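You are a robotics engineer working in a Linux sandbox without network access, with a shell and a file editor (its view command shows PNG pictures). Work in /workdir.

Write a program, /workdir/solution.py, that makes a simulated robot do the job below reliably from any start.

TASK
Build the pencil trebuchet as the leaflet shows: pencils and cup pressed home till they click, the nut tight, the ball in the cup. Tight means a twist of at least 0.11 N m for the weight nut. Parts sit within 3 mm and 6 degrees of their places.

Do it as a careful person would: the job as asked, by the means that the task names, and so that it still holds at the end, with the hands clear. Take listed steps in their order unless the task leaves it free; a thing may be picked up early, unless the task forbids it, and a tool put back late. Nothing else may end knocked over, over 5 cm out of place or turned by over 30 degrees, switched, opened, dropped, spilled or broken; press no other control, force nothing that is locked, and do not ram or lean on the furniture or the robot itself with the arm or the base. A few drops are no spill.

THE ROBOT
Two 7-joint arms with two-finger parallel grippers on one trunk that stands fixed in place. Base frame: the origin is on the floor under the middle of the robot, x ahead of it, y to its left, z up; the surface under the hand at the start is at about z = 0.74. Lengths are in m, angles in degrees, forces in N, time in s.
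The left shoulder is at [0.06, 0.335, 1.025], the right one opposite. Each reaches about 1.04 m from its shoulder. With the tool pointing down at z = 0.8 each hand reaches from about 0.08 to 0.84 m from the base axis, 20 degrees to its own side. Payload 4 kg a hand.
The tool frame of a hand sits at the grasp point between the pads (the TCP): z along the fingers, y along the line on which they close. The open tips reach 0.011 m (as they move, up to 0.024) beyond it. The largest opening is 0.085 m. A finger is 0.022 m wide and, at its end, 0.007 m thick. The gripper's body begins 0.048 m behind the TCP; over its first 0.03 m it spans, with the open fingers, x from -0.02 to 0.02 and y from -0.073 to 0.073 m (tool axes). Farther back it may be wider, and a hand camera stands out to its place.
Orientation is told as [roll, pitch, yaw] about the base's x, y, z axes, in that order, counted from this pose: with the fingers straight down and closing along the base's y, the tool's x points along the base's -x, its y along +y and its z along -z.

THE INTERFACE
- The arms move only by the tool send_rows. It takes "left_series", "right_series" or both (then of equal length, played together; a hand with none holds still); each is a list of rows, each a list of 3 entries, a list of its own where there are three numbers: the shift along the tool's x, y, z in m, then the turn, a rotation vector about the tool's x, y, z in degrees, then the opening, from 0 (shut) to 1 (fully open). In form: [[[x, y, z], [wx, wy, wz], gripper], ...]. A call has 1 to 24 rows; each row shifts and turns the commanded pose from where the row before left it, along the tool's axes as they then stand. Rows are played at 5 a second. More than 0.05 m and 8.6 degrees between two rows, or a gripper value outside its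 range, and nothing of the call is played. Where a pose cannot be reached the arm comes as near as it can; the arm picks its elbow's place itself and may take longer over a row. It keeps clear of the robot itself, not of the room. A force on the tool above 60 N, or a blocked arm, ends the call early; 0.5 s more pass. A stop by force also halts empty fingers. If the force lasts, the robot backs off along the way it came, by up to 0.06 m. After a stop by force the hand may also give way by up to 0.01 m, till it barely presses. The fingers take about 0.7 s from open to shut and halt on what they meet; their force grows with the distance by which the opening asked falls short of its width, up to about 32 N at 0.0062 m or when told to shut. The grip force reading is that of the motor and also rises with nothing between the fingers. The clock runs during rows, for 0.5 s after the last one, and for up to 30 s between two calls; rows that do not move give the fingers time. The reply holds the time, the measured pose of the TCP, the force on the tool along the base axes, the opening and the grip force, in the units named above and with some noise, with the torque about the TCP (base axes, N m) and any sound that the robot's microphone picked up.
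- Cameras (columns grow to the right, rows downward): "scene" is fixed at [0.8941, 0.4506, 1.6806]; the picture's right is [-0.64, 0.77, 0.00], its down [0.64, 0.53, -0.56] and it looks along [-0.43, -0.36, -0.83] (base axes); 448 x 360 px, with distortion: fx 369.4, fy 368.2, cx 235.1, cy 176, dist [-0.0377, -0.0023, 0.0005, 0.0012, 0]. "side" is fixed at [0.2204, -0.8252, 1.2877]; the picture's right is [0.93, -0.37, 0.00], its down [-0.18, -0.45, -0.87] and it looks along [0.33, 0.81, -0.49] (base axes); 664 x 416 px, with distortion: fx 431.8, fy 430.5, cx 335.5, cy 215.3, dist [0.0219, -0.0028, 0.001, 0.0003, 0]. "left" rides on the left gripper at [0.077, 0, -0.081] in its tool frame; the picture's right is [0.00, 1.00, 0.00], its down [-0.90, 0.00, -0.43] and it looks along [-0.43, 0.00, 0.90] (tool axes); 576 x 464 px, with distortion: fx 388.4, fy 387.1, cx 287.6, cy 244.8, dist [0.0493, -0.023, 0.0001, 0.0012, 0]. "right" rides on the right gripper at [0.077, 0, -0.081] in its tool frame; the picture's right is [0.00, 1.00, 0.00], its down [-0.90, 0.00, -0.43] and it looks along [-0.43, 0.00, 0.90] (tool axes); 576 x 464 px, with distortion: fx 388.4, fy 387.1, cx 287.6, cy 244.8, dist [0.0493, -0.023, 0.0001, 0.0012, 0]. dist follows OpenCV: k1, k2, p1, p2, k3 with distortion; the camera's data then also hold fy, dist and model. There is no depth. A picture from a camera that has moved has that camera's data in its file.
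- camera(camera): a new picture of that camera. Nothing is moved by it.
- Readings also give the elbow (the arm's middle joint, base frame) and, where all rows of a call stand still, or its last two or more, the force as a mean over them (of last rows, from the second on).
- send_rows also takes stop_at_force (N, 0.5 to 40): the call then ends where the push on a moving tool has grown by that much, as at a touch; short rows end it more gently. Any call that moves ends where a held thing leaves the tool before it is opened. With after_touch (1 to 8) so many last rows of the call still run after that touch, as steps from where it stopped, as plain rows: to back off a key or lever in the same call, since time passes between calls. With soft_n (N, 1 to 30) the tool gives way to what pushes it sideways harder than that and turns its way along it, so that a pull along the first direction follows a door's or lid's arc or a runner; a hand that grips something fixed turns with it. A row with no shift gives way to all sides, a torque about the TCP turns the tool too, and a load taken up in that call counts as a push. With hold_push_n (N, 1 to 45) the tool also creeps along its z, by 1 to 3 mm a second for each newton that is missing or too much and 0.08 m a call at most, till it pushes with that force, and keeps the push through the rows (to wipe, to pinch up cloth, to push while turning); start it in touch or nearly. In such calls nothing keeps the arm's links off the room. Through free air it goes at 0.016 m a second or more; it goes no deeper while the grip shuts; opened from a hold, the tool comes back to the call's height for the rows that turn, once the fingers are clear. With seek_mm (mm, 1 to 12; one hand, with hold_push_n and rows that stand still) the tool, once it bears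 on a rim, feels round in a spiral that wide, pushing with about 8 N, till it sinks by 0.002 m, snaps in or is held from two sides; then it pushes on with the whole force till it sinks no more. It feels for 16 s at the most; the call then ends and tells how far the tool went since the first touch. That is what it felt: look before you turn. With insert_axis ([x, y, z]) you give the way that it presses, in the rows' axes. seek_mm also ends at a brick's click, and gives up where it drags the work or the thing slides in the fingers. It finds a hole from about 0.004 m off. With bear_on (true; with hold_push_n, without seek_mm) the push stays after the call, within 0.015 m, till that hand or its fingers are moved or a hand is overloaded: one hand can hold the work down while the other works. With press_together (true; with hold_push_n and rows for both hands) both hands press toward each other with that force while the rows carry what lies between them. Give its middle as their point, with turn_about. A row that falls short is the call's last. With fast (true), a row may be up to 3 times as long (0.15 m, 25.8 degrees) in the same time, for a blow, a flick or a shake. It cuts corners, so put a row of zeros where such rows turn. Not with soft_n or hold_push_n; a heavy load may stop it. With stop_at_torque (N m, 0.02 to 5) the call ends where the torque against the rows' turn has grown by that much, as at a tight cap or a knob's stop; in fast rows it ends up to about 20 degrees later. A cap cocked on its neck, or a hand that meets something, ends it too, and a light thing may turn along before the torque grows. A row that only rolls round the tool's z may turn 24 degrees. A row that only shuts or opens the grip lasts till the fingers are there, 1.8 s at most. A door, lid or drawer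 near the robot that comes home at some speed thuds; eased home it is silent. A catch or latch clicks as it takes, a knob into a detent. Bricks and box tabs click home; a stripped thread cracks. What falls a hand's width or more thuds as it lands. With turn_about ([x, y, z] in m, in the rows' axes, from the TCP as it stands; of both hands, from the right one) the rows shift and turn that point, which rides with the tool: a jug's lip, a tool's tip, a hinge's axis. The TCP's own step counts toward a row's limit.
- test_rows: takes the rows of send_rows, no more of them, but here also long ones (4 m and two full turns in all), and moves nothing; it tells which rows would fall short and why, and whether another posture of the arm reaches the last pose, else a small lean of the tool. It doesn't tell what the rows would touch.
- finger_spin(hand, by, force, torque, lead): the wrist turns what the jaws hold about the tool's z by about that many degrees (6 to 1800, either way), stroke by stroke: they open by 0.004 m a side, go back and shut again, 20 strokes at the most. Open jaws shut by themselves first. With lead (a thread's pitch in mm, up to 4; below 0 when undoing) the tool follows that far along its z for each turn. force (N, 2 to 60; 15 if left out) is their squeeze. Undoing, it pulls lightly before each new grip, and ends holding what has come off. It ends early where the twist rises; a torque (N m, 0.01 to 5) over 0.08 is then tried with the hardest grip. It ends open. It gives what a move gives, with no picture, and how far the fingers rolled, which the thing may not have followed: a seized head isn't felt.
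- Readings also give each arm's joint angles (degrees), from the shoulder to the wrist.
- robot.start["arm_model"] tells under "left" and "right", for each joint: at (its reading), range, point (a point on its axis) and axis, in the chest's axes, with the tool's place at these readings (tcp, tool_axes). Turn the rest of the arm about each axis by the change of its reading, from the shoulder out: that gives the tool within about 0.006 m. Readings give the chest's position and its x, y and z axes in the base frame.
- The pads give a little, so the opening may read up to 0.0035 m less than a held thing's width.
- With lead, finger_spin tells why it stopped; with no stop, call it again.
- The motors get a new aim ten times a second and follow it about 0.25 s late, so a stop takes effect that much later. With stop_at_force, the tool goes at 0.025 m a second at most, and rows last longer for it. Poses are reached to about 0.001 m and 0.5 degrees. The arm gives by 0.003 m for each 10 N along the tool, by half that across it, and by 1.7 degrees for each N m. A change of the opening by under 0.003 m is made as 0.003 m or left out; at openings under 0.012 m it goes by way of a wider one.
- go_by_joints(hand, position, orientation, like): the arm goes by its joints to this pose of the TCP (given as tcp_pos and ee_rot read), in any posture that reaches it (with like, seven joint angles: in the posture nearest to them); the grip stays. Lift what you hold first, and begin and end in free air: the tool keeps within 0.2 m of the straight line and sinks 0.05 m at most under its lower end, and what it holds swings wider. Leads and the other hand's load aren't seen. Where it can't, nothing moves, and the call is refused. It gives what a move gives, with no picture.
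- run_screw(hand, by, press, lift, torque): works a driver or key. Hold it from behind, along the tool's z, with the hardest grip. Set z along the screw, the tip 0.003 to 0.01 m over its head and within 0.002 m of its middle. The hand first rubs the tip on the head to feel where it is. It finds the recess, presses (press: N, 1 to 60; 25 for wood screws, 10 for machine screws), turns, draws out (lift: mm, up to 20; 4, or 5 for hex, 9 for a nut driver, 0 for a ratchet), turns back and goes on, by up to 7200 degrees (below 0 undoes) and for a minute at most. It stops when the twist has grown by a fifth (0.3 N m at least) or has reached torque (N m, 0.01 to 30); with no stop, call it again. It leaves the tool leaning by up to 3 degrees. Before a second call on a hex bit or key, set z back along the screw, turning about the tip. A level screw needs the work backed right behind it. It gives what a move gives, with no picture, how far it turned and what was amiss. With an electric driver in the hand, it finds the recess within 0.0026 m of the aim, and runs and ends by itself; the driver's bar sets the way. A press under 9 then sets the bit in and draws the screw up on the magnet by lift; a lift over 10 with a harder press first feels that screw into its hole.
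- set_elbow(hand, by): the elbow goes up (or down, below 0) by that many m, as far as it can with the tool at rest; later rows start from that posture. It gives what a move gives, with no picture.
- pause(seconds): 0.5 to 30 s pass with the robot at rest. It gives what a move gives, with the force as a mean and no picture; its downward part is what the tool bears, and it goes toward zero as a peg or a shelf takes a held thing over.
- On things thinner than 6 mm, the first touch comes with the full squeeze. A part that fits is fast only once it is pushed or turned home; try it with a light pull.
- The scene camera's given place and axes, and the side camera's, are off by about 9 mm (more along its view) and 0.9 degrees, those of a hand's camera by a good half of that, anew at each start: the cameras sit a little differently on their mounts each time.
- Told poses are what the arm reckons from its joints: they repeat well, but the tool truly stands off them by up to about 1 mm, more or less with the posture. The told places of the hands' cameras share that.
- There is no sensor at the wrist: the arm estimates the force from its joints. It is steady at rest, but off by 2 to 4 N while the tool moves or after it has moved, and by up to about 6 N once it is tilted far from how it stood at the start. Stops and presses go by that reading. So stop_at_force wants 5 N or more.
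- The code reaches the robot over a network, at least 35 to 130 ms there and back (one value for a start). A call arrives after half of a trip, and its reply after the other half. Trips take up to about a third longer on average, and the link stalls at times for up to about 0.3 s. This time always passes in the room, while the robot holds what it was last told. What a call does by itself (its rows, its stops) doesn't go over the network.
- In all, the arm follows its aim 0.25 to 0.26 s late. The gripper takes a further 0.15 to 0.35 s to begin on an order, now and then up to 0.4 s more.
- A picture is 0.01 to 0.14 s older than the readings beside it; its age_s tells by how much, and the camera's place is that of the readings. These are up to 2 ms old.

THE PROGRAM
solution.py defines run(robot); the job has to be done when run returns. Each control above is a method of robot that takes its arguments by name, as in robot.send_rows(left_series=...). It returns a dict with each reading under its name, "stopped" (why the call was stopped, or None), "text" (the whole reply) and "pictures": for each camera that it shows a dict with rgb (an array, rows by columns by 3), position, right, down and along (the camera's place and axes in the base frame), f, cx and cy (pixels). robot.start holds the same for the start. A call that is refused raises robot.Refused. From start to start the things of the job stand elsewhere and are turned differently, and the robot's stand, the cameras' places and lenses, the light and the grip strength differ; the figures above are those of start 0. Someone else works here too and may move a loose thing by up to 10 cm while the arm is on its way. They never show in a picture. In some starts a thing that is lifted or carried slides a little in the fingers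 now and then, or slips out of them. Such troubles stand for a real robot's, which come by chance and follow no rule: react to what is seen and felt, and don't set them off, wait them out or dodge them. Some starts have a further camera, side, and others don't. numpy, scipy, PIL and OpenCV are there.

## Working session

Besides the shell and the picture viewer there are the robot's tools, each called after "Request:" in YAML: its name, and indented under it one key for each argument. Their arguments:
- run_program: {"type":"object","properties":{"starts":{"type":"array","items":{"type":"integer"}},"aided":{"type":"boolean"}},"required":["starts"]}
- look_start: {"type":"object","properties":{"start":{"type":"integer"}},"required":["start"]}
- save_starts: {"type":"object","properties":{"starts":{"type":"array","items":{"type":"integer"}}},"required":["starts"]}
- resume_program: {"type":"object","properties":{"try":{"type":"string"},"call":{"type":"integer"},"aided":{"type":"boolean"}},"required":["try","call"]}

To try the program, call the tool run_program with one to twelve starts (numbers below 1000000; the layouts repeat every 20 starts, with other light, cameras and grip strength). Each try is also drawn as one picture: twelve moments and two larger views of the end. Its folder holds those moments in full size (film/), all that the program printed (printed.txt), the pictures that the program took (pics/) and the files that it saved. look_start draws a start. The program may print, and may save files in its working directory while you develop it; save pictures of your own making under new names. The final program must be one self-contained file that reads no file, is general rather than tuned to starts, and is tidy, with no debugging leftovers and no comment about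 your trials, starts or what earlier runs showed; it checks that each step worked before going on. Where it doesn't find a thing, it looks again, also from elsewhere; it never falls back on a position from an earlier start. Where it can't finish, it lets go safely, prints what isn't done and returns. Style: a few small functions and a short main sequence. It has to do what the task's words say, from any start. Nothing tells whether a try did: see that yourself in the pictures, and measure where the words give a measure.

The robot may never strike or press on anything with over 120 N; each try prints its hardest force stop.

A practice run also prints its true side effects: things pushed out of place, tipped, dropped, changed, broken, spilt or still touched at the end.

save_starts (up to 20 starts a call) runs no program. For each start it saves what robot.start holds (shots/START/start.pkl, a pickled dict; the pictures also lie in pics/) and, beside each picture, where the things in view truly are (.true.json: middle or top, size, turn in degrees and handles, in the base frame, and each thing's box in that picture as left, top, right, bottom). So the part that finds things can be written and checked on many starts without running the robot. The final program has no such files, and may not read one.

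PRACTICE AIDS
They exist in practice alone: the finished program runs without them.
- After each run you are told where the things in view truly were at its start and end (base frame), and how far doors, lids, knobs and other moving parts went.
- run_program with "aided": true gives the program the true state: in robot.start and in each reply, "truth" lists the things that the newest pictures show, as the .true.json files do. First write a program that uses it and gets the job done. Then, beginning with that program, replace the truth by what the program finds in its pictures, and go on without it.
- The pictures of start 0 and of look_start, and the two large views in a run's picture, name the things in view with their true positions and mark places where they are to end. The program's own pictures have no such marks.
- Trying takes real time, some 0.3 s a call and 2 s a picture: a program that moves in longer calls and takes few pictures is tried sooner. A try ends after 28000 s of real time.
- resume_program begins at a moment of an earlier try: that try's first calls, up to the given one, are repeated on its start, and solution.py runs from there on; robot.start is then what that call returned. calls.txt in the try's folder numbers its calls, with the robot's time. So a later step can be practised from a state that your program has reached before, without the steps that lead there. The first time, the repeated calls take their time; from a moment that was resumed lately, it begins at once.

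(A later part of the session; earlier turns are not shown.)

Request:
run_program:
  starts: [116,109,104,106,113,119]

```text
start 116: the program ran to its end; ended at 1693 s after 1014 calls; force stops 0; side effects: none; picture: runs/047_start116/film.png
truly, at the start (base frame, m): trebuchet base middle [0.534, 0.075, 0.751], turned -94.0 degrees; pencil grip middle [0.521, 0.22, 0.755], turned -112.0 degrees; pencil grip middle [0.701, 0.438, 0.757], turned -57.0 degrees; pencil grip middle [0.413, 0.179, 0.757], turned -160.0 degrees; pencil grip middle [0.335, 0.338, 0.757], turned 71.0 degrees; cross brace middle [0.488, 0.378, 0.762], turned 0.0 degrees; bearing block middle [0.677, 0.273, 0.759], turned -97.0 degrees; cross brace middle [0.433, 0.378, 0.762], turned 0.0 degrees; bearing block middle [0.663, 0.196, 0.759], turned 154.0 degrees; red prop middle [0.61, -0.273, 0.835], turned -90.0 degrees; throwing arm middle [0.496, -0.143, 0.79], turned 0.0 degrees; steel weight middle [0.369, 0.055, 0.744], turned -72.0 degrees; steel weight middle [0.331, -0.097, 0.744], turned 14.0 degrees; steel weight middle [0.456, -0.186, 0.753], turned 85.0 degrees; cork ball middle [0.384, -0.237, 0.76], turned -38.0 degrees; green pencil middle [0.615, 0.426, 0.838], turned -90.0 degrees
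truly, at the end (base frame, m): trebuchet base middle [0.534, 0.075, 0.751], turned -94.0 degrees; pencil grip middle [0.574, 0.048, 0.779], turned 41.0 degrees; pencil grip middle [0.577, 0.096, 0.779], turned -148.0 degrees; pencil grip middle [0.494, 0.101, 0.779], turned -162.0 degrees; pencil grip middle [0.49, 0.053, 0.779], turned 72.0 degrees; cross brace middle [0.532, 0.051, 0.801], turned 86.0 degrees; bearing block middle [0.491, 0.078, 0.923], turned -94.0 degrees; cross brace middle [0.536, 0.099, 0.801], turned 86.0 degrees; bearing block middle [0.576, 0.072, 0.923], turned 86.0 degrees; red prop middle [0.529, 0.005, 0.841], turned -64.0 degrees; throwing arm middle [0.536, 0.109, 0.956], turned -94.0 degrees; steel weight middle [0.528, 0.006, 0.964], turned -66.0 degrees; steel weight middle [0.528, 0.006, 0.955], turned 33.0 degrees; steel weight middle [0.528, 0.005, 0.946], turned 106.0 degrees; cork ball middle [0.545, 0.222, 0.955], turned 12.0 degrees; green pencil middle [0.574, 0.048, 0.834], turned -124.0 degrees
The trebuchet is built.
step 20 calls 1014 t 1692.9 cpu 129

start 109: the program ran to its end; ended at 1669 s after 990 calls; force stops 0; side effects: none; picture: runs/047_start109/film.png
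truly, at the start (base frame, m): trebuchet base middle [0.42, -0.067, 0.751], turned -89.0 degrees; pencil grip middle [0.274, 0.193, 0.766], turned 147.0 degrees; pencil grip middle [0.58, 0.206, 0.757], turned -85.0 degrees; pencil grip middle [0.558, 0.058, 0.757], turned 117.0 degrees; pencil grip middle [0.355, 0.354, 0.757], turned 4.0 degrees; cross brace middle [0.388, 0.228, 0.762], turned 0.0 degrees; bearing block middle [0.528, 0.337, 0.759], turned -174.0 degrees; cross brace middle [0.333, 0.228, 0.762], turned 0.0 degrees; bearing block middle [0.254, -0.151, 0.759], turned 99.0 degrees; red prop middle [0.5, -0.418, 0.835], turned -93.0 degrees; throwing arm middle [0.393, -0.282, 0.79], turned -3.0 degrees; steel weight middle [0.57, -0.129, 0.744], turned 8.0 degrees; steel weight middle [0.304, -0.284, 0.753], turned 87.0 degrees; steel weight middle [0.52, -0.534, 0.744], turned 16.0 degrees; cork ball middle [0.445, -0.372, 0.76], turned 7.0 degrees; green pencil middle [0.515, 0.276, 0.838], turned -90.0 degrees
truly, at the end (base frame, m): trebuchet base middle [0.42, -0.067, 0.751], turned -89.0 degrees; pencil grip middle [0.462, -0.09, 0.779], turned 88.0 degrees; pencil grip middle [0.462, -0.042, 0.779], turned -99.0 degrees; pencil grip middle [0.377, -0.044, 0.779], turned 127.0 degrees; pencil grip middle [0.379, -0.092, 0.779], turned -35.0 degrees; cross brace middle [0.42, -0.091, 0.801], turned 91.0 degrees; bearing block middle [0.462, -0.065, 0.923], turned 92.0 degrees; cross brace middle [0.42, -0.043, 0.801], turned 91.0 degrees; bearing block middle [0.378, -0.068, 0.923], turned 91.0 degrees; red prop middle [0.422, -0.137, 0.841], turned -59.0 degrees; throwing arm middle [0.42, -0.033, 0.955], turned -88.0 degrees; steel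 weight middle [0.422, -0.137, 0.946], turned 22.0 degrees; steel weight middle [0.422, -0.137, 0.964], turned 111.0 degrees; steel weight middle [0.422, -0.136, 0.955], turned 75.0 degrees; cork ball middle [0.414, 0.082, 0.955], turned 54.0 degrees; green pencil middle [0.462, -0.09, 0.834], turned -134.0 degrees
While trying to fit the cup: the fingers missed the cup.
The trebuchet is built.
step 20 calls 990 t 1669.1 cpu 111

start 104: the program ran to its end; ended at 1746 s after 1017 calls; force stops 0; side effects: none; picture: runs/047_start104/film.png
truly, at the start (base frame, m): trebuchet base middle [0.415, 0.072, 0.751], turned -90.0 degrees; pencil grip middle [0.263, 0.361, 0.766], turned -115.0 degrees; pencil grip middle [0.247, 0.44, 0.766], turned 102.0 degrees; pencil grip middle [0.255, 0.055, 0.757], turned -110.0 degrees; pencil grip middle [0.652, 0.439, 0.757], turned 163.0 degrees; cross brace middle [0.369, 0.377, 0.762], turned 2.0 degrees; bearing block middle [0.234, 0.218, 0.766], turned 82.0 degrees; cross brace middle [0.314, 0.375, 0.762], turned 2.0 degrees; bearing block middle [0.31, 0.158, 0.759], turned -75.0 degrees; red prop middle [0.51, -0.273, 0.835], turned -90.0 degrees; throwing arm middle [0.396, -0.143, 0.79], turned 0.0 degrees; steel weight middle [0.482, -0.1, 0.753], turned 41.0 degrees; steel weight middle [0.444, -0.237, 0.753], turned 76.0 degrees; steel weight middle [0.391, -0.382, 0.744], turned -37.0 degrees; cork ball middle [0.217, -0.017, 0.751], turned -154.0 degrees; green pencil middle [0.494, 0.431, 0.838], turned -88.0 degrees
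truly, at the end (base frame, m): trebuchet base middle [0.415, 0.072, 0.751], turned -90.0 degrees; pencil grip middle [0.457, 0.049, 0.779], turned 169.0 degrees; pencil grip middle [0.373, 0.048, 0.779], turned 46.0 degrees; pencil grip middle [0.373, 0.096, 0.779], turned -125.0 degrees; pencil grip middle [0.457, 0.096, 0.779], turned 123.0 degrees; cross brace middle [0.415, 0.049, 0.801], turned 90.0 degrees; bearing block middle [0.373, 0.073, 0.923], turned 90.0 degrees; cross brace middle [0.415, 0.096, 0.801], turned -91.0 degrees; bearing block middle [0.457, 0.073, 0.923], turned -90.0 degrees; red prop middle [0.416, 0.002, 0.841], turned -62.0 degrees; throwing arm middle [0.415, 0.107, 0.955], turned -90.0 degrees; steel weight middle [0.416, 0.002, 0.955], turned 46.0 degrees; steel weight middle [0.416, 0.002, 0.946], turned 102.0 degrees; steel weight middle [0.416, 0.002, 0.964], turned 19.0 degrees; cork ball middle [0.416, 0.223, 0.955], turned -66.0 degrees; green pencil middle [0.457, 0.048, 0.834], turned -134.0 degrees
The trebuchet is built.
step 20 calls 1017 t 1745.9 cpu 105

start 106: the program ran to its end; ended at 1618 s after 975 calls; force stops 0; side effects: none; picture: runs/047_start106/film.png
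truly, at the start (base frame, m): trebuchet base middle [0.572, 0.071, 0.751], turned -84.0 degrees; pencil grip middle [0.426, 0.371, 0.766], turned 61.0 degrees; pencil grip middle [0.723, 0.395, 0.757], turned 112.0 degrees; pencil grip middle [0.58, 0.488, 0.748], turned -14.0 degrees; pencil grip middle [0.444, 0.003, 0.757], turned -48.0 degrees; cross brace middle [0.524, 0.384, 0.762], turned -1.0 degrees; bearing block middle [0.421, 0.06, 0.759], turned 2.0 degrees; cross brace middle [0.469, 0.385, 0.762], turned -1.0 degrees; bearing block middle [0.456, 0.157, 0.759], turned 85.0 degrees; red prop middle [0.66, -0.273, 0.835], turned -90.0 degrees; throwing arm middle [0.546, -0.143, 0.79], turned 0.0 degrees; steel weight middle [0.519, -0.112, 0.753], turned 109.0 degrees; steel weight middle [0.8, -0.268, 0.744], turned 80.0 degrees; steel weight middle [0.59, -0.296, 0.753], turned 25.0 degrees; cork ball middle [0.368, -0.155, 0.751], turned -123.0 degrees; green pencil middle [0.651, 0.431, 0.838], turned -91.0 degrees
truly, at the end (base frame, m): trebuchet base middle [0.572, 0.071, 0.751], turned -84.0 degrees; pencil grip middle [0.611, 0.099, 0.779], turned 64.0 degrees; pencil grip middle [0.532, 0.043, 0.779], turned 20.0 degrees; pencil grip middle [0.617, 0.051, 0.779], turned 110.0 degrees; pencil grip middle [0.528, 0.091, 0.779], turned -32.0 degrees; cross brace middle [0.57, 0.095, 0.801], turned 96.0 degrees; bearing block middle [0.53, 0.066, 0.923], turned -84.0 degrees; cross brace middle [0.574, 0.047, 0.801], turned 96.0 degrees; bearing block middle [0.614, 0.076, 0.923], turned 97.0 degrees; red prop middle [0.58, 0.002, 0.841], turned -70.0 degrees; throwing arm middle [0.569, 0.105, 0.956], turned -84.0 degrees; steel weight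 middle [0.581, 0.002, 0.964], turned 122.0 degrees; steel weight middle [0.581, 0.002, 0.955], turned 109.0 degrees; steel weight middle [0.581, 0.002, 0.946], turned 57.0 degrees; cork ball middle [0.557, 0.218, 0.955], turned -86.0 degrees; green pencil middle [0.617, 0.051, 0.834], turned -128.0 degrees
The trebuchet is built.
step 20 calls 975 t 1618.5 cpu 108

start 113: the program ran to its end; ended at 1772 s after 1107 calls; force stops 0; side effects: none; picture: runs/047_start113/film.png
truly, at the start (base frame, m): trebuchet base middle [0.507, 0.09, 0.751], turned -88.0 degrees; pencil grip middle [0.637, 0.158, 0.757], turned 44.0 degrees; pencil grip middle [0.414, 0.253, 0.766], turned -95.0 degrees; pencil grip middle [0.404, 0.291, 0.766], turned 156.0 degrees; pencil grip middle [0.469, 0.293, 0.766], turned -46.0 degrees; cross brace middle [0.488, 0.378, 0.762], turned 0.0 degrees; bearing block middle [0.366, 0.191, 0.759], turned 143.0 degrees; cross brace middle [0.433, 0.378, 0.762], turned 0.0 degrees; bearing block middle [0.385, 0.01, 0.759], turned -86.0 degrees; red prop middle [0.61, -0.273, 0.835], turned -90.0 degrees; throwing arm middle [0.496, -0.143, 0.79], turned 0.0 degrees; steel weight middle [0.632, 0.099, 0.744], turned 122.0 degrees; steel weight middle [0.449, -0.335, 0.744], turned -5.0 degrees; steel weight middle [0.495, -0.426, 0.744], turned 172.0 degrees; cork ball middle [0.719, -0.25, 0.751], turned -137.0 degrees; green pencil middle [0.615, 0.426, 0.838], turned -90.0 degrees
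truly, at the end (base frame, m): trebuchet base middle [0.507, 0.09, 0.751], turned -88.0 degrees; pencil grip middle [0.548, 0.115, 0.779], turned 50.0 degrees; pencil grip middle [0.465, 0.064, 0.779], turned -106.0 degrees; pencil grip middle [0.55, 0.066, 0.779], turned 171.0 degrees; pencil grip middle [0.464, 0.112, 0.779], turned -46.0 degrees; cross brace middle [0.508, 0.066, 0.801], turned 91.0 degrees; bearing block middle [0.464, 0.089, 0.923], turned 91.0 degrees; cross brace middle [0.506, 0.114, 0.801], turned 91.0 degrees; bearing block middle [0.548, 0.09, 0.923], turned -89.0 degrees; red prop middle [0.509, 0.02, 0.841], turned -60.0 degrees; throwing arm middle [0.506, 0.124, 0.956], turned -89.0 degrees; steel weight middle [0.508, 0.02, 0.964], turned 116.0 degrees; steel weight middle [0.508, 0.021, 0.955], turned 25.0 degrees; steel weight middle [0.508, 0.021, 0.946], turned -152.0 degrees; cork ball middle [0.502, 0.239, 0.955], turned -62.0 degrees; green pencil middle [0.549, 0.067, 0.834], turned -133.0 degrees
While trying to fit the weight: a part slipped in the fingers.
While trying to fit the ball: a part slipped in the fingers.
The trebuchet is built.
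step 20 calls 1107 t 1772.4 cpu 117

start 119: the program ran to its end; ended at 2124 s after 1206 calls; force stops 0; side effects: none; picture: runs/047_start119/film.png
truly, at the start (base frame, m): trebuchet base middle [0.454, 0.023, 0.751], turned -80.0 degrees; pencil grip middle [0.318, 0.383, 0.766], turned 75.0 degrees; pencil grip middle [0.335, 0.32, 0.766], turned 70.0 degrees; pencil grip middle [0.28, 0.127, 0.757], turned 54.0 degrees; pencil grip middle [0.747, 0.281, 0.757], turned 39.0 degrees; cross brace middle [0.438, 0.328, 0.762], turned 0.0 degrees; bearing block middle [0.32, 0.004, 0.759], turned -97.0 degrees; cross brace middle [0.383, 0.328, 0.762], turned 0.0 degrees; bearing block middle [0.486, 0.445, 0.749], turned -175.0 degrees; red prop middle [0.56, -0.323, 0.835], turned -90.0 degrees; throwing arm middle [0.446, -0.193, 0.79], turned 0.0 degrees; steel weight middle [0.294, -0.278, 0.751], turned -139.0 degrees; steel weight middle [0.504, -0.157, 0.753], turned 51.0 degrees; steel weight middle [0.536, -0.457, 0.744], turned -87.0 degrees; cork ball middle [0.639, -0.237, 0.751], turned 25.0 degrees; green pencil middle [0.565, 0.376, 0.838], turned -90.0 degrees
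truly, at the end (base frame, m): trebuchet base middle [0.454, 0.023, 0.751], turned -80.0 degrees; pencil grip middle [0.499, 0.007, 0.779], turned 42.0 degrees; pencil grip middle [0.491, 0.054, 0.779], turned 22.0 degrees; pencil grip middle [0.408, 0.039, 0.779], turned 87.0 degrees; pencil grip middle [0.416, -0.008, 0.779], turned 34.0 degrees; cross brace middle [0.458, -0.001, 0.801], turned 100.0 degrees; bearing block middle [0.495, 0.031, 0.923], turned -80.0 degrees; cross brace middle [0.45, 0.047, 0.801], turned 100.0 degrees; bearing block middle [0.413, 0.016, 0.923], turned 100.0 degrees; red prop middle [0.467, -0.046, 0.841], turned -50.0 degrees; throwing arm middle [0.447, 0.057, 0.956], turned -80.0 degrees; steel weight middle [0.466, -0.045, 0.964], turned 152.0 degrees; steel weight middle [0.466, -0.045, 0.946], turned 70.0 degrees; steel weight middle [0.465, -0.045, 0.955], turned -43.0 degrees; cork ball middle [0.426, 0.171, 0.955], turned 66.0 degrees; green pencil middle [0.417, -0.008, 0.834], turned -140.0 degrees
While trying to fit the pencil: a part slipped in the fingers.
While trying to fit the pencil: the pencil did not click.
While trying to fit the block: a part slipped in the fingers.
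The trebuchet is built.
step 20 calls 1206 t 2124.3 cpu 215
```

```bash
cd /workdir/dev; cat audit.py | head -40; grep -c leant ../runs/047*/log.txt; ls ../runs/047_start119 | grep -v -E "^[vo][0-9]|ck"
```

```text
def audit(cell):
    base = cell.fixtures['base']; hand = cell.right; V = []
    for d in (-70, 0, 60):
        for k in (0, 1):
            V.append(cell.look_at(hand, apply(base.pose, np.array([d, 0, 120.])), 300, lambda poses, slant, roll: abs(slant - 35) / 10 + abs(roll - (100 if k else -80) - d) / 40))
    def fitted(t, sp):
        for v in V: v.covers = [o for o in cell.work() if o is not t]
        return refine(V, t.shape, t.pose, sp, (6, 4, 3, 2, 2))
    B, m = fitted(base, [3, 3, 2, .3, .3, 2]); out = [f'base {m:.2f}']
    for t in cell.built:
        if t.kind in ('block', 'arm', 'nut', 'cup'):
            T, m = fitted(t, [3, 3, 2, 1, 1, 2]); R = inv(B) @ T
            out.append(f'{t.kind} {R[:3, 3]}' + (f' yaw {np.degrees(np.arctan2(R[1, 0], R[0, 0])):.1f}' if t.kind == 'arm' else '') + f' {m:.2f}')
    print(' | '.join(out))
../runs/047_start104/log.txt:0
../runs/047_start106/log.txt:0
../runs/047_start109/log.txt:0
../runs/047_start113/log.txt:0
../runs/047_start116/log.txt:0
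../runs/047_start119/log.txt:0
calls.txt
film
film.png
log.txt
pics
printed.txt
solution.py
```

View /workdir/runs/047_start119/film.png

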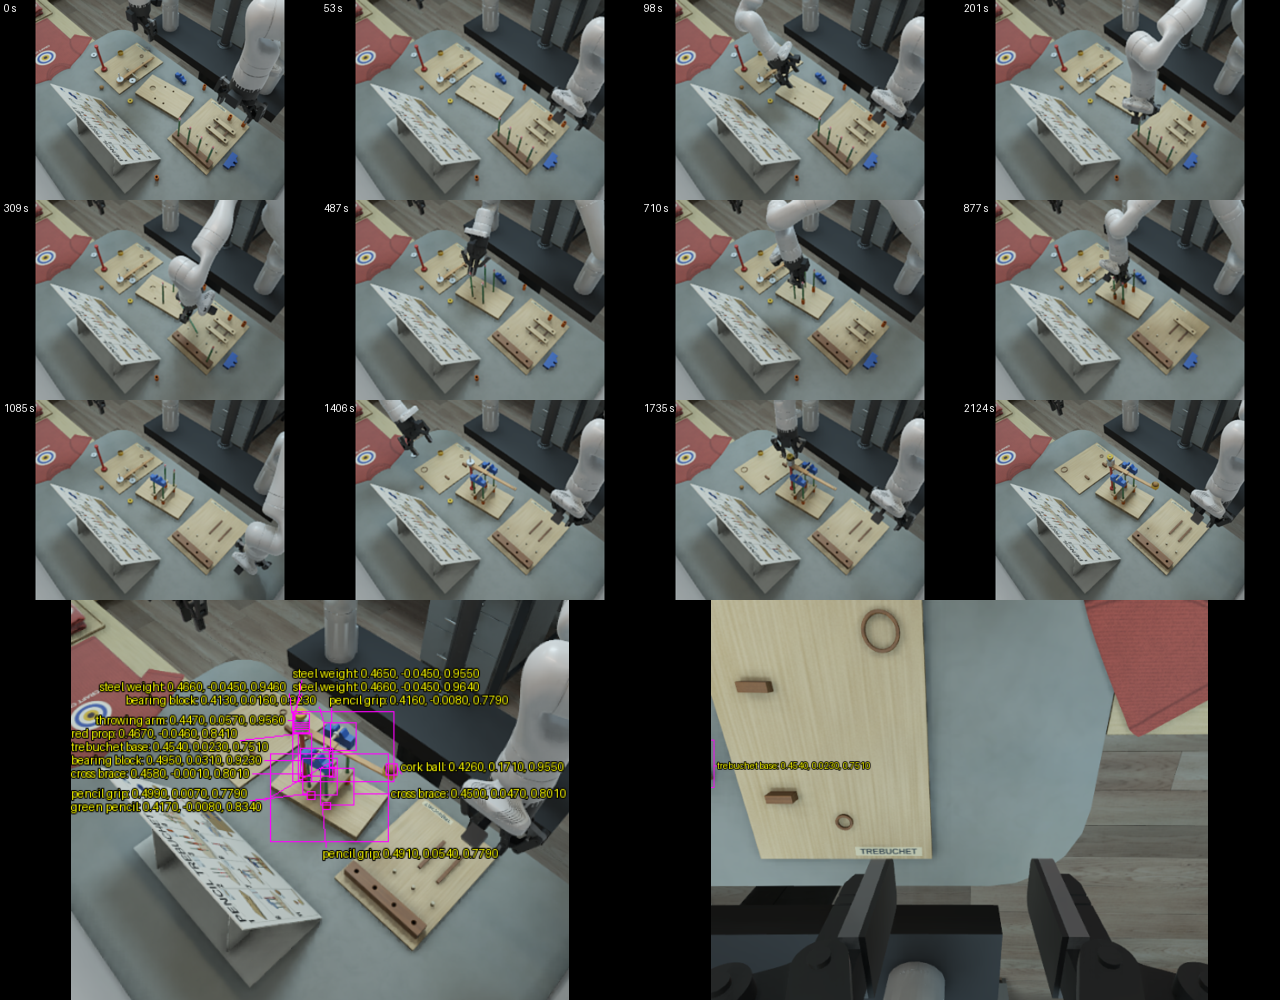

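```bash
cd /workdir/dev; cat e6.py | head -30; echo; n=$(grep -n "missed the cup" ../runs/047_start109/log.txt | head -1 | cut -d: -f1); sed -n "$((n-22)),$((n+30))p" ../runs/047_start109/log.txt | sed -E 's/ q\[[^]]*\]//' | cut -c1-200
```

```text
exec(open('/workdir/dev/audit.py').read(), globals())
def experiment(cell):
    audit(cell); centre_arm(cell); audit(cell)

[798] send l1 [277.1 -35. 829.2] r[15.1 -0.7 14.5] F[2. -0.8 -0.3] w85.1 g0.2 | 
[802] send l24 [282.7 12.7 828.7] r[15.4 0.1 164.5] F[1.4 -1.9 -1. ] w85.1 g0.0 | 
[806] send l13 [272.8 -34. 829.3] r[-15.1 -9.7 134.7] F[2.3 -1.5 1.5] w85.1 g0.1 | 
[808] examine cup True [275.1 -12.8 750.2] z-axis [0.1 0. 100. ] 
[810] send l15 [274.4 -10.9 829.9] r[0.4 0.4 -150.5] F[1.6 -1.4 0.5] w60.0 g0.0 | 
[811] set_ hand=left by=0.1 [274.5 -11. 830.1] r[0.4 0.4 -150.6] F[1.5 -0.8 0.7] w60.0 g0.1 | left hand out of reach, approached as far as the arm can: row 1
[813] locate 0813_l cup 1 merit 0.86 at [275. -12.9 750.2] d [-0.1 -0.1 0. ] rot [0. 0. 0.1] 
[814] send l5 [273.9 -11.1 809.9] r[0.4 0.4 -150.6] F[1. -0.2 0.1] w38.0 g0.1 | 
[815] send l4 [275.2 -13.1 806.3] r[0.4 0.4 -150.6] F[1.2 -1.3 0.9] w38.0 g0.0 | 
[816] send l9 force=8 [275.7 -13. 771.3] r[0.3 0.4 -150.6] F[2.7 -1.1 1.7] w38.0 g0.1 | 
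[817] send l1 [275.7 -13. 771.4] r[0.4 0.3 -150.6] F[2.8 -1.3 1.8] w27.0 g0.0 | 
[818] send l1 [275.7 -13. 771.4] r[0.4 0.3 -150.6] F[2.7 -1.1 1.6] w27.0 g0.0 | 
[819] send l1 [275.7 -13. 771.4] r[0.4 0.3 -150.6] F[2.5 -1. 1.7] w38.0 g0.1 | 
[820] send l1 [275.7 -13. 771.4] r[0.4 0.3 -150.6] F[2.6 -1.2 1.8] w38.0 g0.1 | 
[821] send l1 [275.7 -13. 771.4] r[0.4 0.3 -150.6] F[2.5 -1.3 1.8] w27.0 g0.1 | 
[822] send l1 [275.7 -13. 771.5] r[0.4 0.3 -150.6] F[2.5 -1.3 1.6] w27.0 g0.1 | 
[823] send l1 [275.7 -13. 771.4] r[0.4 0.3 -150.6] F[2.7 -1. 1.6] w38.0 g0.0 | 
[824] send l1 [275.7 -13. 771.4] r[0.4 0.3 -150.6] F[2.6 -1.3 1.6] w38.0 g0.1 | 
[825] send l1 [275.7 -13. 771.4] r[0.4 0.3 -150.6] F[2.6 -1.1 1.8] w27.0 g0.1 | 
[826] send l1 [275.7 -13. 771.4] r[0.4 0.3 -150.6] F[3. -1.4 1.8] w27.0 g0.1 | 
[827] send l1 [275.7 -13. 771.4] r[0.4 0.3 -150.6] F[2.8 -1.3 1.8] w38.0 g0.0 | 
[828] send l1 [275.7 -13. 771.5] r[0.4 0.3 -150.6] F[2.6 -1.3 1.6] w38.0 g0.0 | 
[828] TROUBLE the fingers missed the cup
[829] send l1 [275.7 -13. 771.4] r[0.4 0.3 -150.6] F[2.7 -1.1 1.6] w47.9 g0.1 | 
[830] send l1 [275.7 -13. 771.4] r[0.4 0.3 -150.6] F[2.4 -1.1 1.7] w47.9 g0.0 | 
[831] send l4 [275.5 -12.8 816.9] r[0.4 0.3 -150.6] F[0.8 -1.5 -0.1] w47.9 g0.0 | 
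[833] send l6 [279. 4.9 832. ] r[0.9 -10.2 -120.5] F[1.4 -1.9 -1.6] w47.9 g0.0 | 
[834] send l1 [278.8 4.8 832. ] r[0.9 -10.2 -120.5] F[1.2 -1.9 -1.6] w85.1 g0.0 | 
[838] send l24 [277.2 -25.1 917.9] r[6.5 -6.8 68.6] F[1.9 0.7 -0.6] w84.7 g0.0 | 
[839] send l10 [278.2 -35.9 830. ] r[14.8 -0.6 14.5] F[1.7 1.3 -1.4] w84.7 g0.1 | 
[840] set_ hand=left by=0.1 [277.6 -35.7 829.9] r[14.8 -0.6 14.6] F[1.3 -0.1 -0.5] w84.7 g0.0 | left hand out of reach, approached as far as the arm can: row 1
[844] send l20 [273. -34.9 829.8] r[-14.9 -9.6 134.6] F[0.9 -0.4 0.5] w84.7 g0.1 | 
[846] examine cup False [275. -12.9 750.2] z-axis [0.1 0. 100. ] 
[848] send l9 [274. 0.5 970.3] r[0.2 20.3 104.5] F[0. -1.1 0.3] w84.7 g0.2 | 
[852] send l10 [193.1 0.5 940.7] r[-0.2 20. 59.3] F[1.8 -1.1 -0.2] w84.7 g0.2 | 
[856] send l23 [472.1 400.2 1042. ] r[0.1 0.3 179.4] F[0.8 0.2 0.7] w84.7 g0.1 | 
[858] send r20 [248.3 -80.2 831.7] r[-15.2 0.3 -104.9] F[0.3 1.4 -0.4] w48.3 g0.1 | 
[859] send r1 [248.3 -80.3 831.7] r[-15.2 0.3 -104.9] F[0.3 1.3 -0.4] w85.1 g0.0 | 
[863] send r16 [232.5 -54.6 832.4] r[-15. 0.6 -0.1] F[-0.3 1. -1.1] w85.1 g0.0 | 
[864] set_ hand=right by=0.1 [231.9 -54.5 831.4] r[-15. 0.6 -0.2] F[-0.6 2. -1.6] w85.1 g0.0 | right hand out of reach, approached as far as the arm can: row 1
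[868] send r24 [247. -66.8 890.9] r[4.4 -10.1 -175.1] F[-0.6 0.7 0. ] w85.1 g0.1 | 
[869] send r14 [254.9 -73.1 829.7] r[15. 0.1 90.2] F[-0.1 1.1 -0.9] w85.1 g0.0 | 
[870] set_ hand=right by=0.1 [255. -72.9 829.9] r[14.9 0. 90.3] F[0.6 0.8 -0.1] w85.1 g0.1 | right hand out of reach, approached as far as the arm can: row 1
[872] examine cup True [231.5 -73.5 750.1] z-axis [-0. 0.1 100. ] 
[874] send r24 [468.7 -400.8 1039. ] r[-0.1 0.1 180. ] F[-0.5 0.8 -0.2] w85.1 g0.0 | 
[876] send l24 [239.3 -51.6 838.1] r[-0.2 -0.2 9.5] F[2.9 -1.9 1.4] w60.0 g0.1 | 
[877] send l2 [229.1 -71.2 829.1] r[-0.3 -0.5 2. ] F[0.5 -0.4 -0.3] w60.0 g0.1 | 
[879] locate 0879_l cup 1 merit 0.84 at [231.6 -73.5 750.1] d [0.1 -0. 0.1] rot [0. -0. 0.1] 
[880] send l5 [229.9 -71.4 808.7] r[-0.3 -0.5 2.1] F[0.7 -0.9 1.4] w38.0 g0.0 | 
[881] send l4 [231.9 -73.7 806.8] r[-0.4 -0.5 2.1] F[1.2 -0.5 1.7] w38.0 g0.1 | 
[882] send l4 [231.3 -73.5 805.9] r[-0.3 -0.5 2.1] F[0.5 -2.3 0.6] w38.0 g0.1 | 
[883] send l4 [231.4 -73.5 806.4] r[-0.3 -0.5 2.1] F[0.9 -1.1 1.1] w38.0 g0.1 | 
[884] send l9 force=8 [231.5 -73.3 771.2] r[-0.3 -0.5 2.1] F[0.1 -0.3 1.7] w38.0 g0.0 | 
```

```bash
cd /workdir/dev; grep -E "TROUBLE|examine|=====" ../runs/047_start119/log.txt | cut -c1-150 | head -40;  grep -E "TROUBLE|examine" ../runs/047_start113/log.txt | cut -c1-150
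```

```text
[0] ===== step -1 find the parts cpu 0
[118] ===== step 0 fit the pencil cpu 43
[147] ===== step 1 fit the pencil cpu 44
[179] ===== step 2 fit the pencil cpu 46
[190] TROUBLE a part slipped in the fingers
[191] TROUBLE a part slipped in the fingers
[192] TROUBLE a part slipped in the fingers
[193] TROUBLE a part slipped in the fingers
[194] TROUBLE a part slipped in the fingers
[195] TROUBLE a part slipped in the fingers
[218] examine pencil True [460.9 183.5 760.7] z-axis [-32.8 -94. 9.7] 
[268] ===== step 3 fit the pencil cpu 76
[286] examine pencil True [650.6 506. 743.6] z-axis [-0. -100. 0.1] 
[322] TROUBLE the pencil did not click
[340] examine at place pencil True [-0.5 0.4 1.8] [-0.3 0.2 100. ]
[365] ===== step 4 fit the grip cpu 94
[381] examine grip True [280.3 127.1 757. ] z-axis [0. -0.1 100. ] 
[407] ===== step 5 fit the grip cpu 98
[425] examine grip True [334.7 319.8 766. ] z-axis [0.1 0.2 100. ] 
[446] ===== step 6 fit the grip cpu 102
[461] examine grip True [747.1 280.4 757. ] z-axis [0.1 0. 100. ] 
[487] ===== step 7 fit the grip cpu 106
[503] examine grip True [317.7 383.1 766. ] z-axis [0.2 0.2 100. ] 
[528] ===== step 8 fit the brace cpu 110
[552] ===== step 9 fit the brace cpu 111
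[574] ===== step 10 fit the block cpu 112
[592] examine block True [319.4 4.2 759.4] z-axis [-0.1 0.1 100. ] 
[621] ===== step 11 fit the block cpu 118
[638] examine block True [486.4 445.5 749. ] z-axis [-8.4 99.6 0.1] 
[657] TROUBLE a part slipped in the fingers
[658] TROUBLE a part slipped in the fingers
[659] TROUBLE a part slipped in the fingers
[660] TROUBLE a part slipped in the fingers
[661] TROUBLE a part slipped in the fingers
[662] TROUBLE a part slipped in the fingers
[683] examine block True [449.7 483.6 749. ] z-axis [100. -0.9 -0.1] 
[721] examine block True [689.8 482.3 759.4] z-axis [-0. -0.1 100. ] 
[748] ===== step 12 fit the prop cpu 172
[776] ===== step 13 fit the arm cpu 174
[803] ===== step 14 fit the weight cpu 175
[257] examine grip True [469.4 292.9 766.1] z-axis [-0.1 -0.2 100. ] 
[298] examine grip True [637. 157.8 756.9] z-axis [-0.1 -0.1 100. ] 
[335] examine grip True [414.3 253. 766.1] z-axis [0. 0.1 100. ] 
[376] examine grip True [404.5 291. 766.1] z-axis [0.2 -0.1 100. ] 
[468] examine block True [386. 10.9 759.2] z-axis [0. -0.1 100. ] 
[513] examine block True [366.8 190.9 759.3] z-axis [-0.1 -0.3 100. ] 
[607] examine weight True [496.3 -426. 744.4] z-axis [0. -0.1 100. ] 
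[622] TROUBLE a part slipped in the fingers
[623] TROUBLE a part slipped in the fingers
[624] TROUBLE a part slipped in the fingers
[625] TROUBLE a part slipped in the fingers
[626] TROUBLE a part slipped in the fingers
[627] TROUBLE a part slipped in the fingers
[647] examine weight True [499.4 -213.1 753.7] z-axis [0.1 0.2 100. ] 
[690] examine weight True [450.3 -335.3 744.4] z-axis [0.2 -0.1 100. ] 
[733] examine weight False [823.8 266.3 935.8] z-axis [13.4 99.1 -1.6] 
[756] examine weight True [632.7 98.8 744.4] z-axis [-0.1 0.1 100. ] 
[796] examine nut True [557.4 -395.8 746.8] z-axis [0. 0.1 100. ] 
[859] examine cup True [410.2 -277.1 759.3] z-axis [-0. 0. 100.] 
[894] examine cup True [361. -47.7 750. ] z-axis [0. -0.1 100. ] 
[965] examine ball True [719.9 -249.2 750.9] z-axis [0.1 0.1 100. ] 
[999] examine ball True [620.9 -226.8 760. ] z-axis [-0.1 0. 100. ] 
[1015] TROUBLE a part slipped in the fingers
[1016] TROUBLE a part slipped in the fingers
[1017] TROUBLE a part slipped in the fingers
[1018] TROUBLE a part slipped in the fingers
[1019] TROUBLE a part slipped in the fingers
[1020] TROUBLE a part slipped in the fingers
[1042] examine ball True [685.3 -17.4 750.9] z-axis [0.1 -0.1 100. ] 
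```

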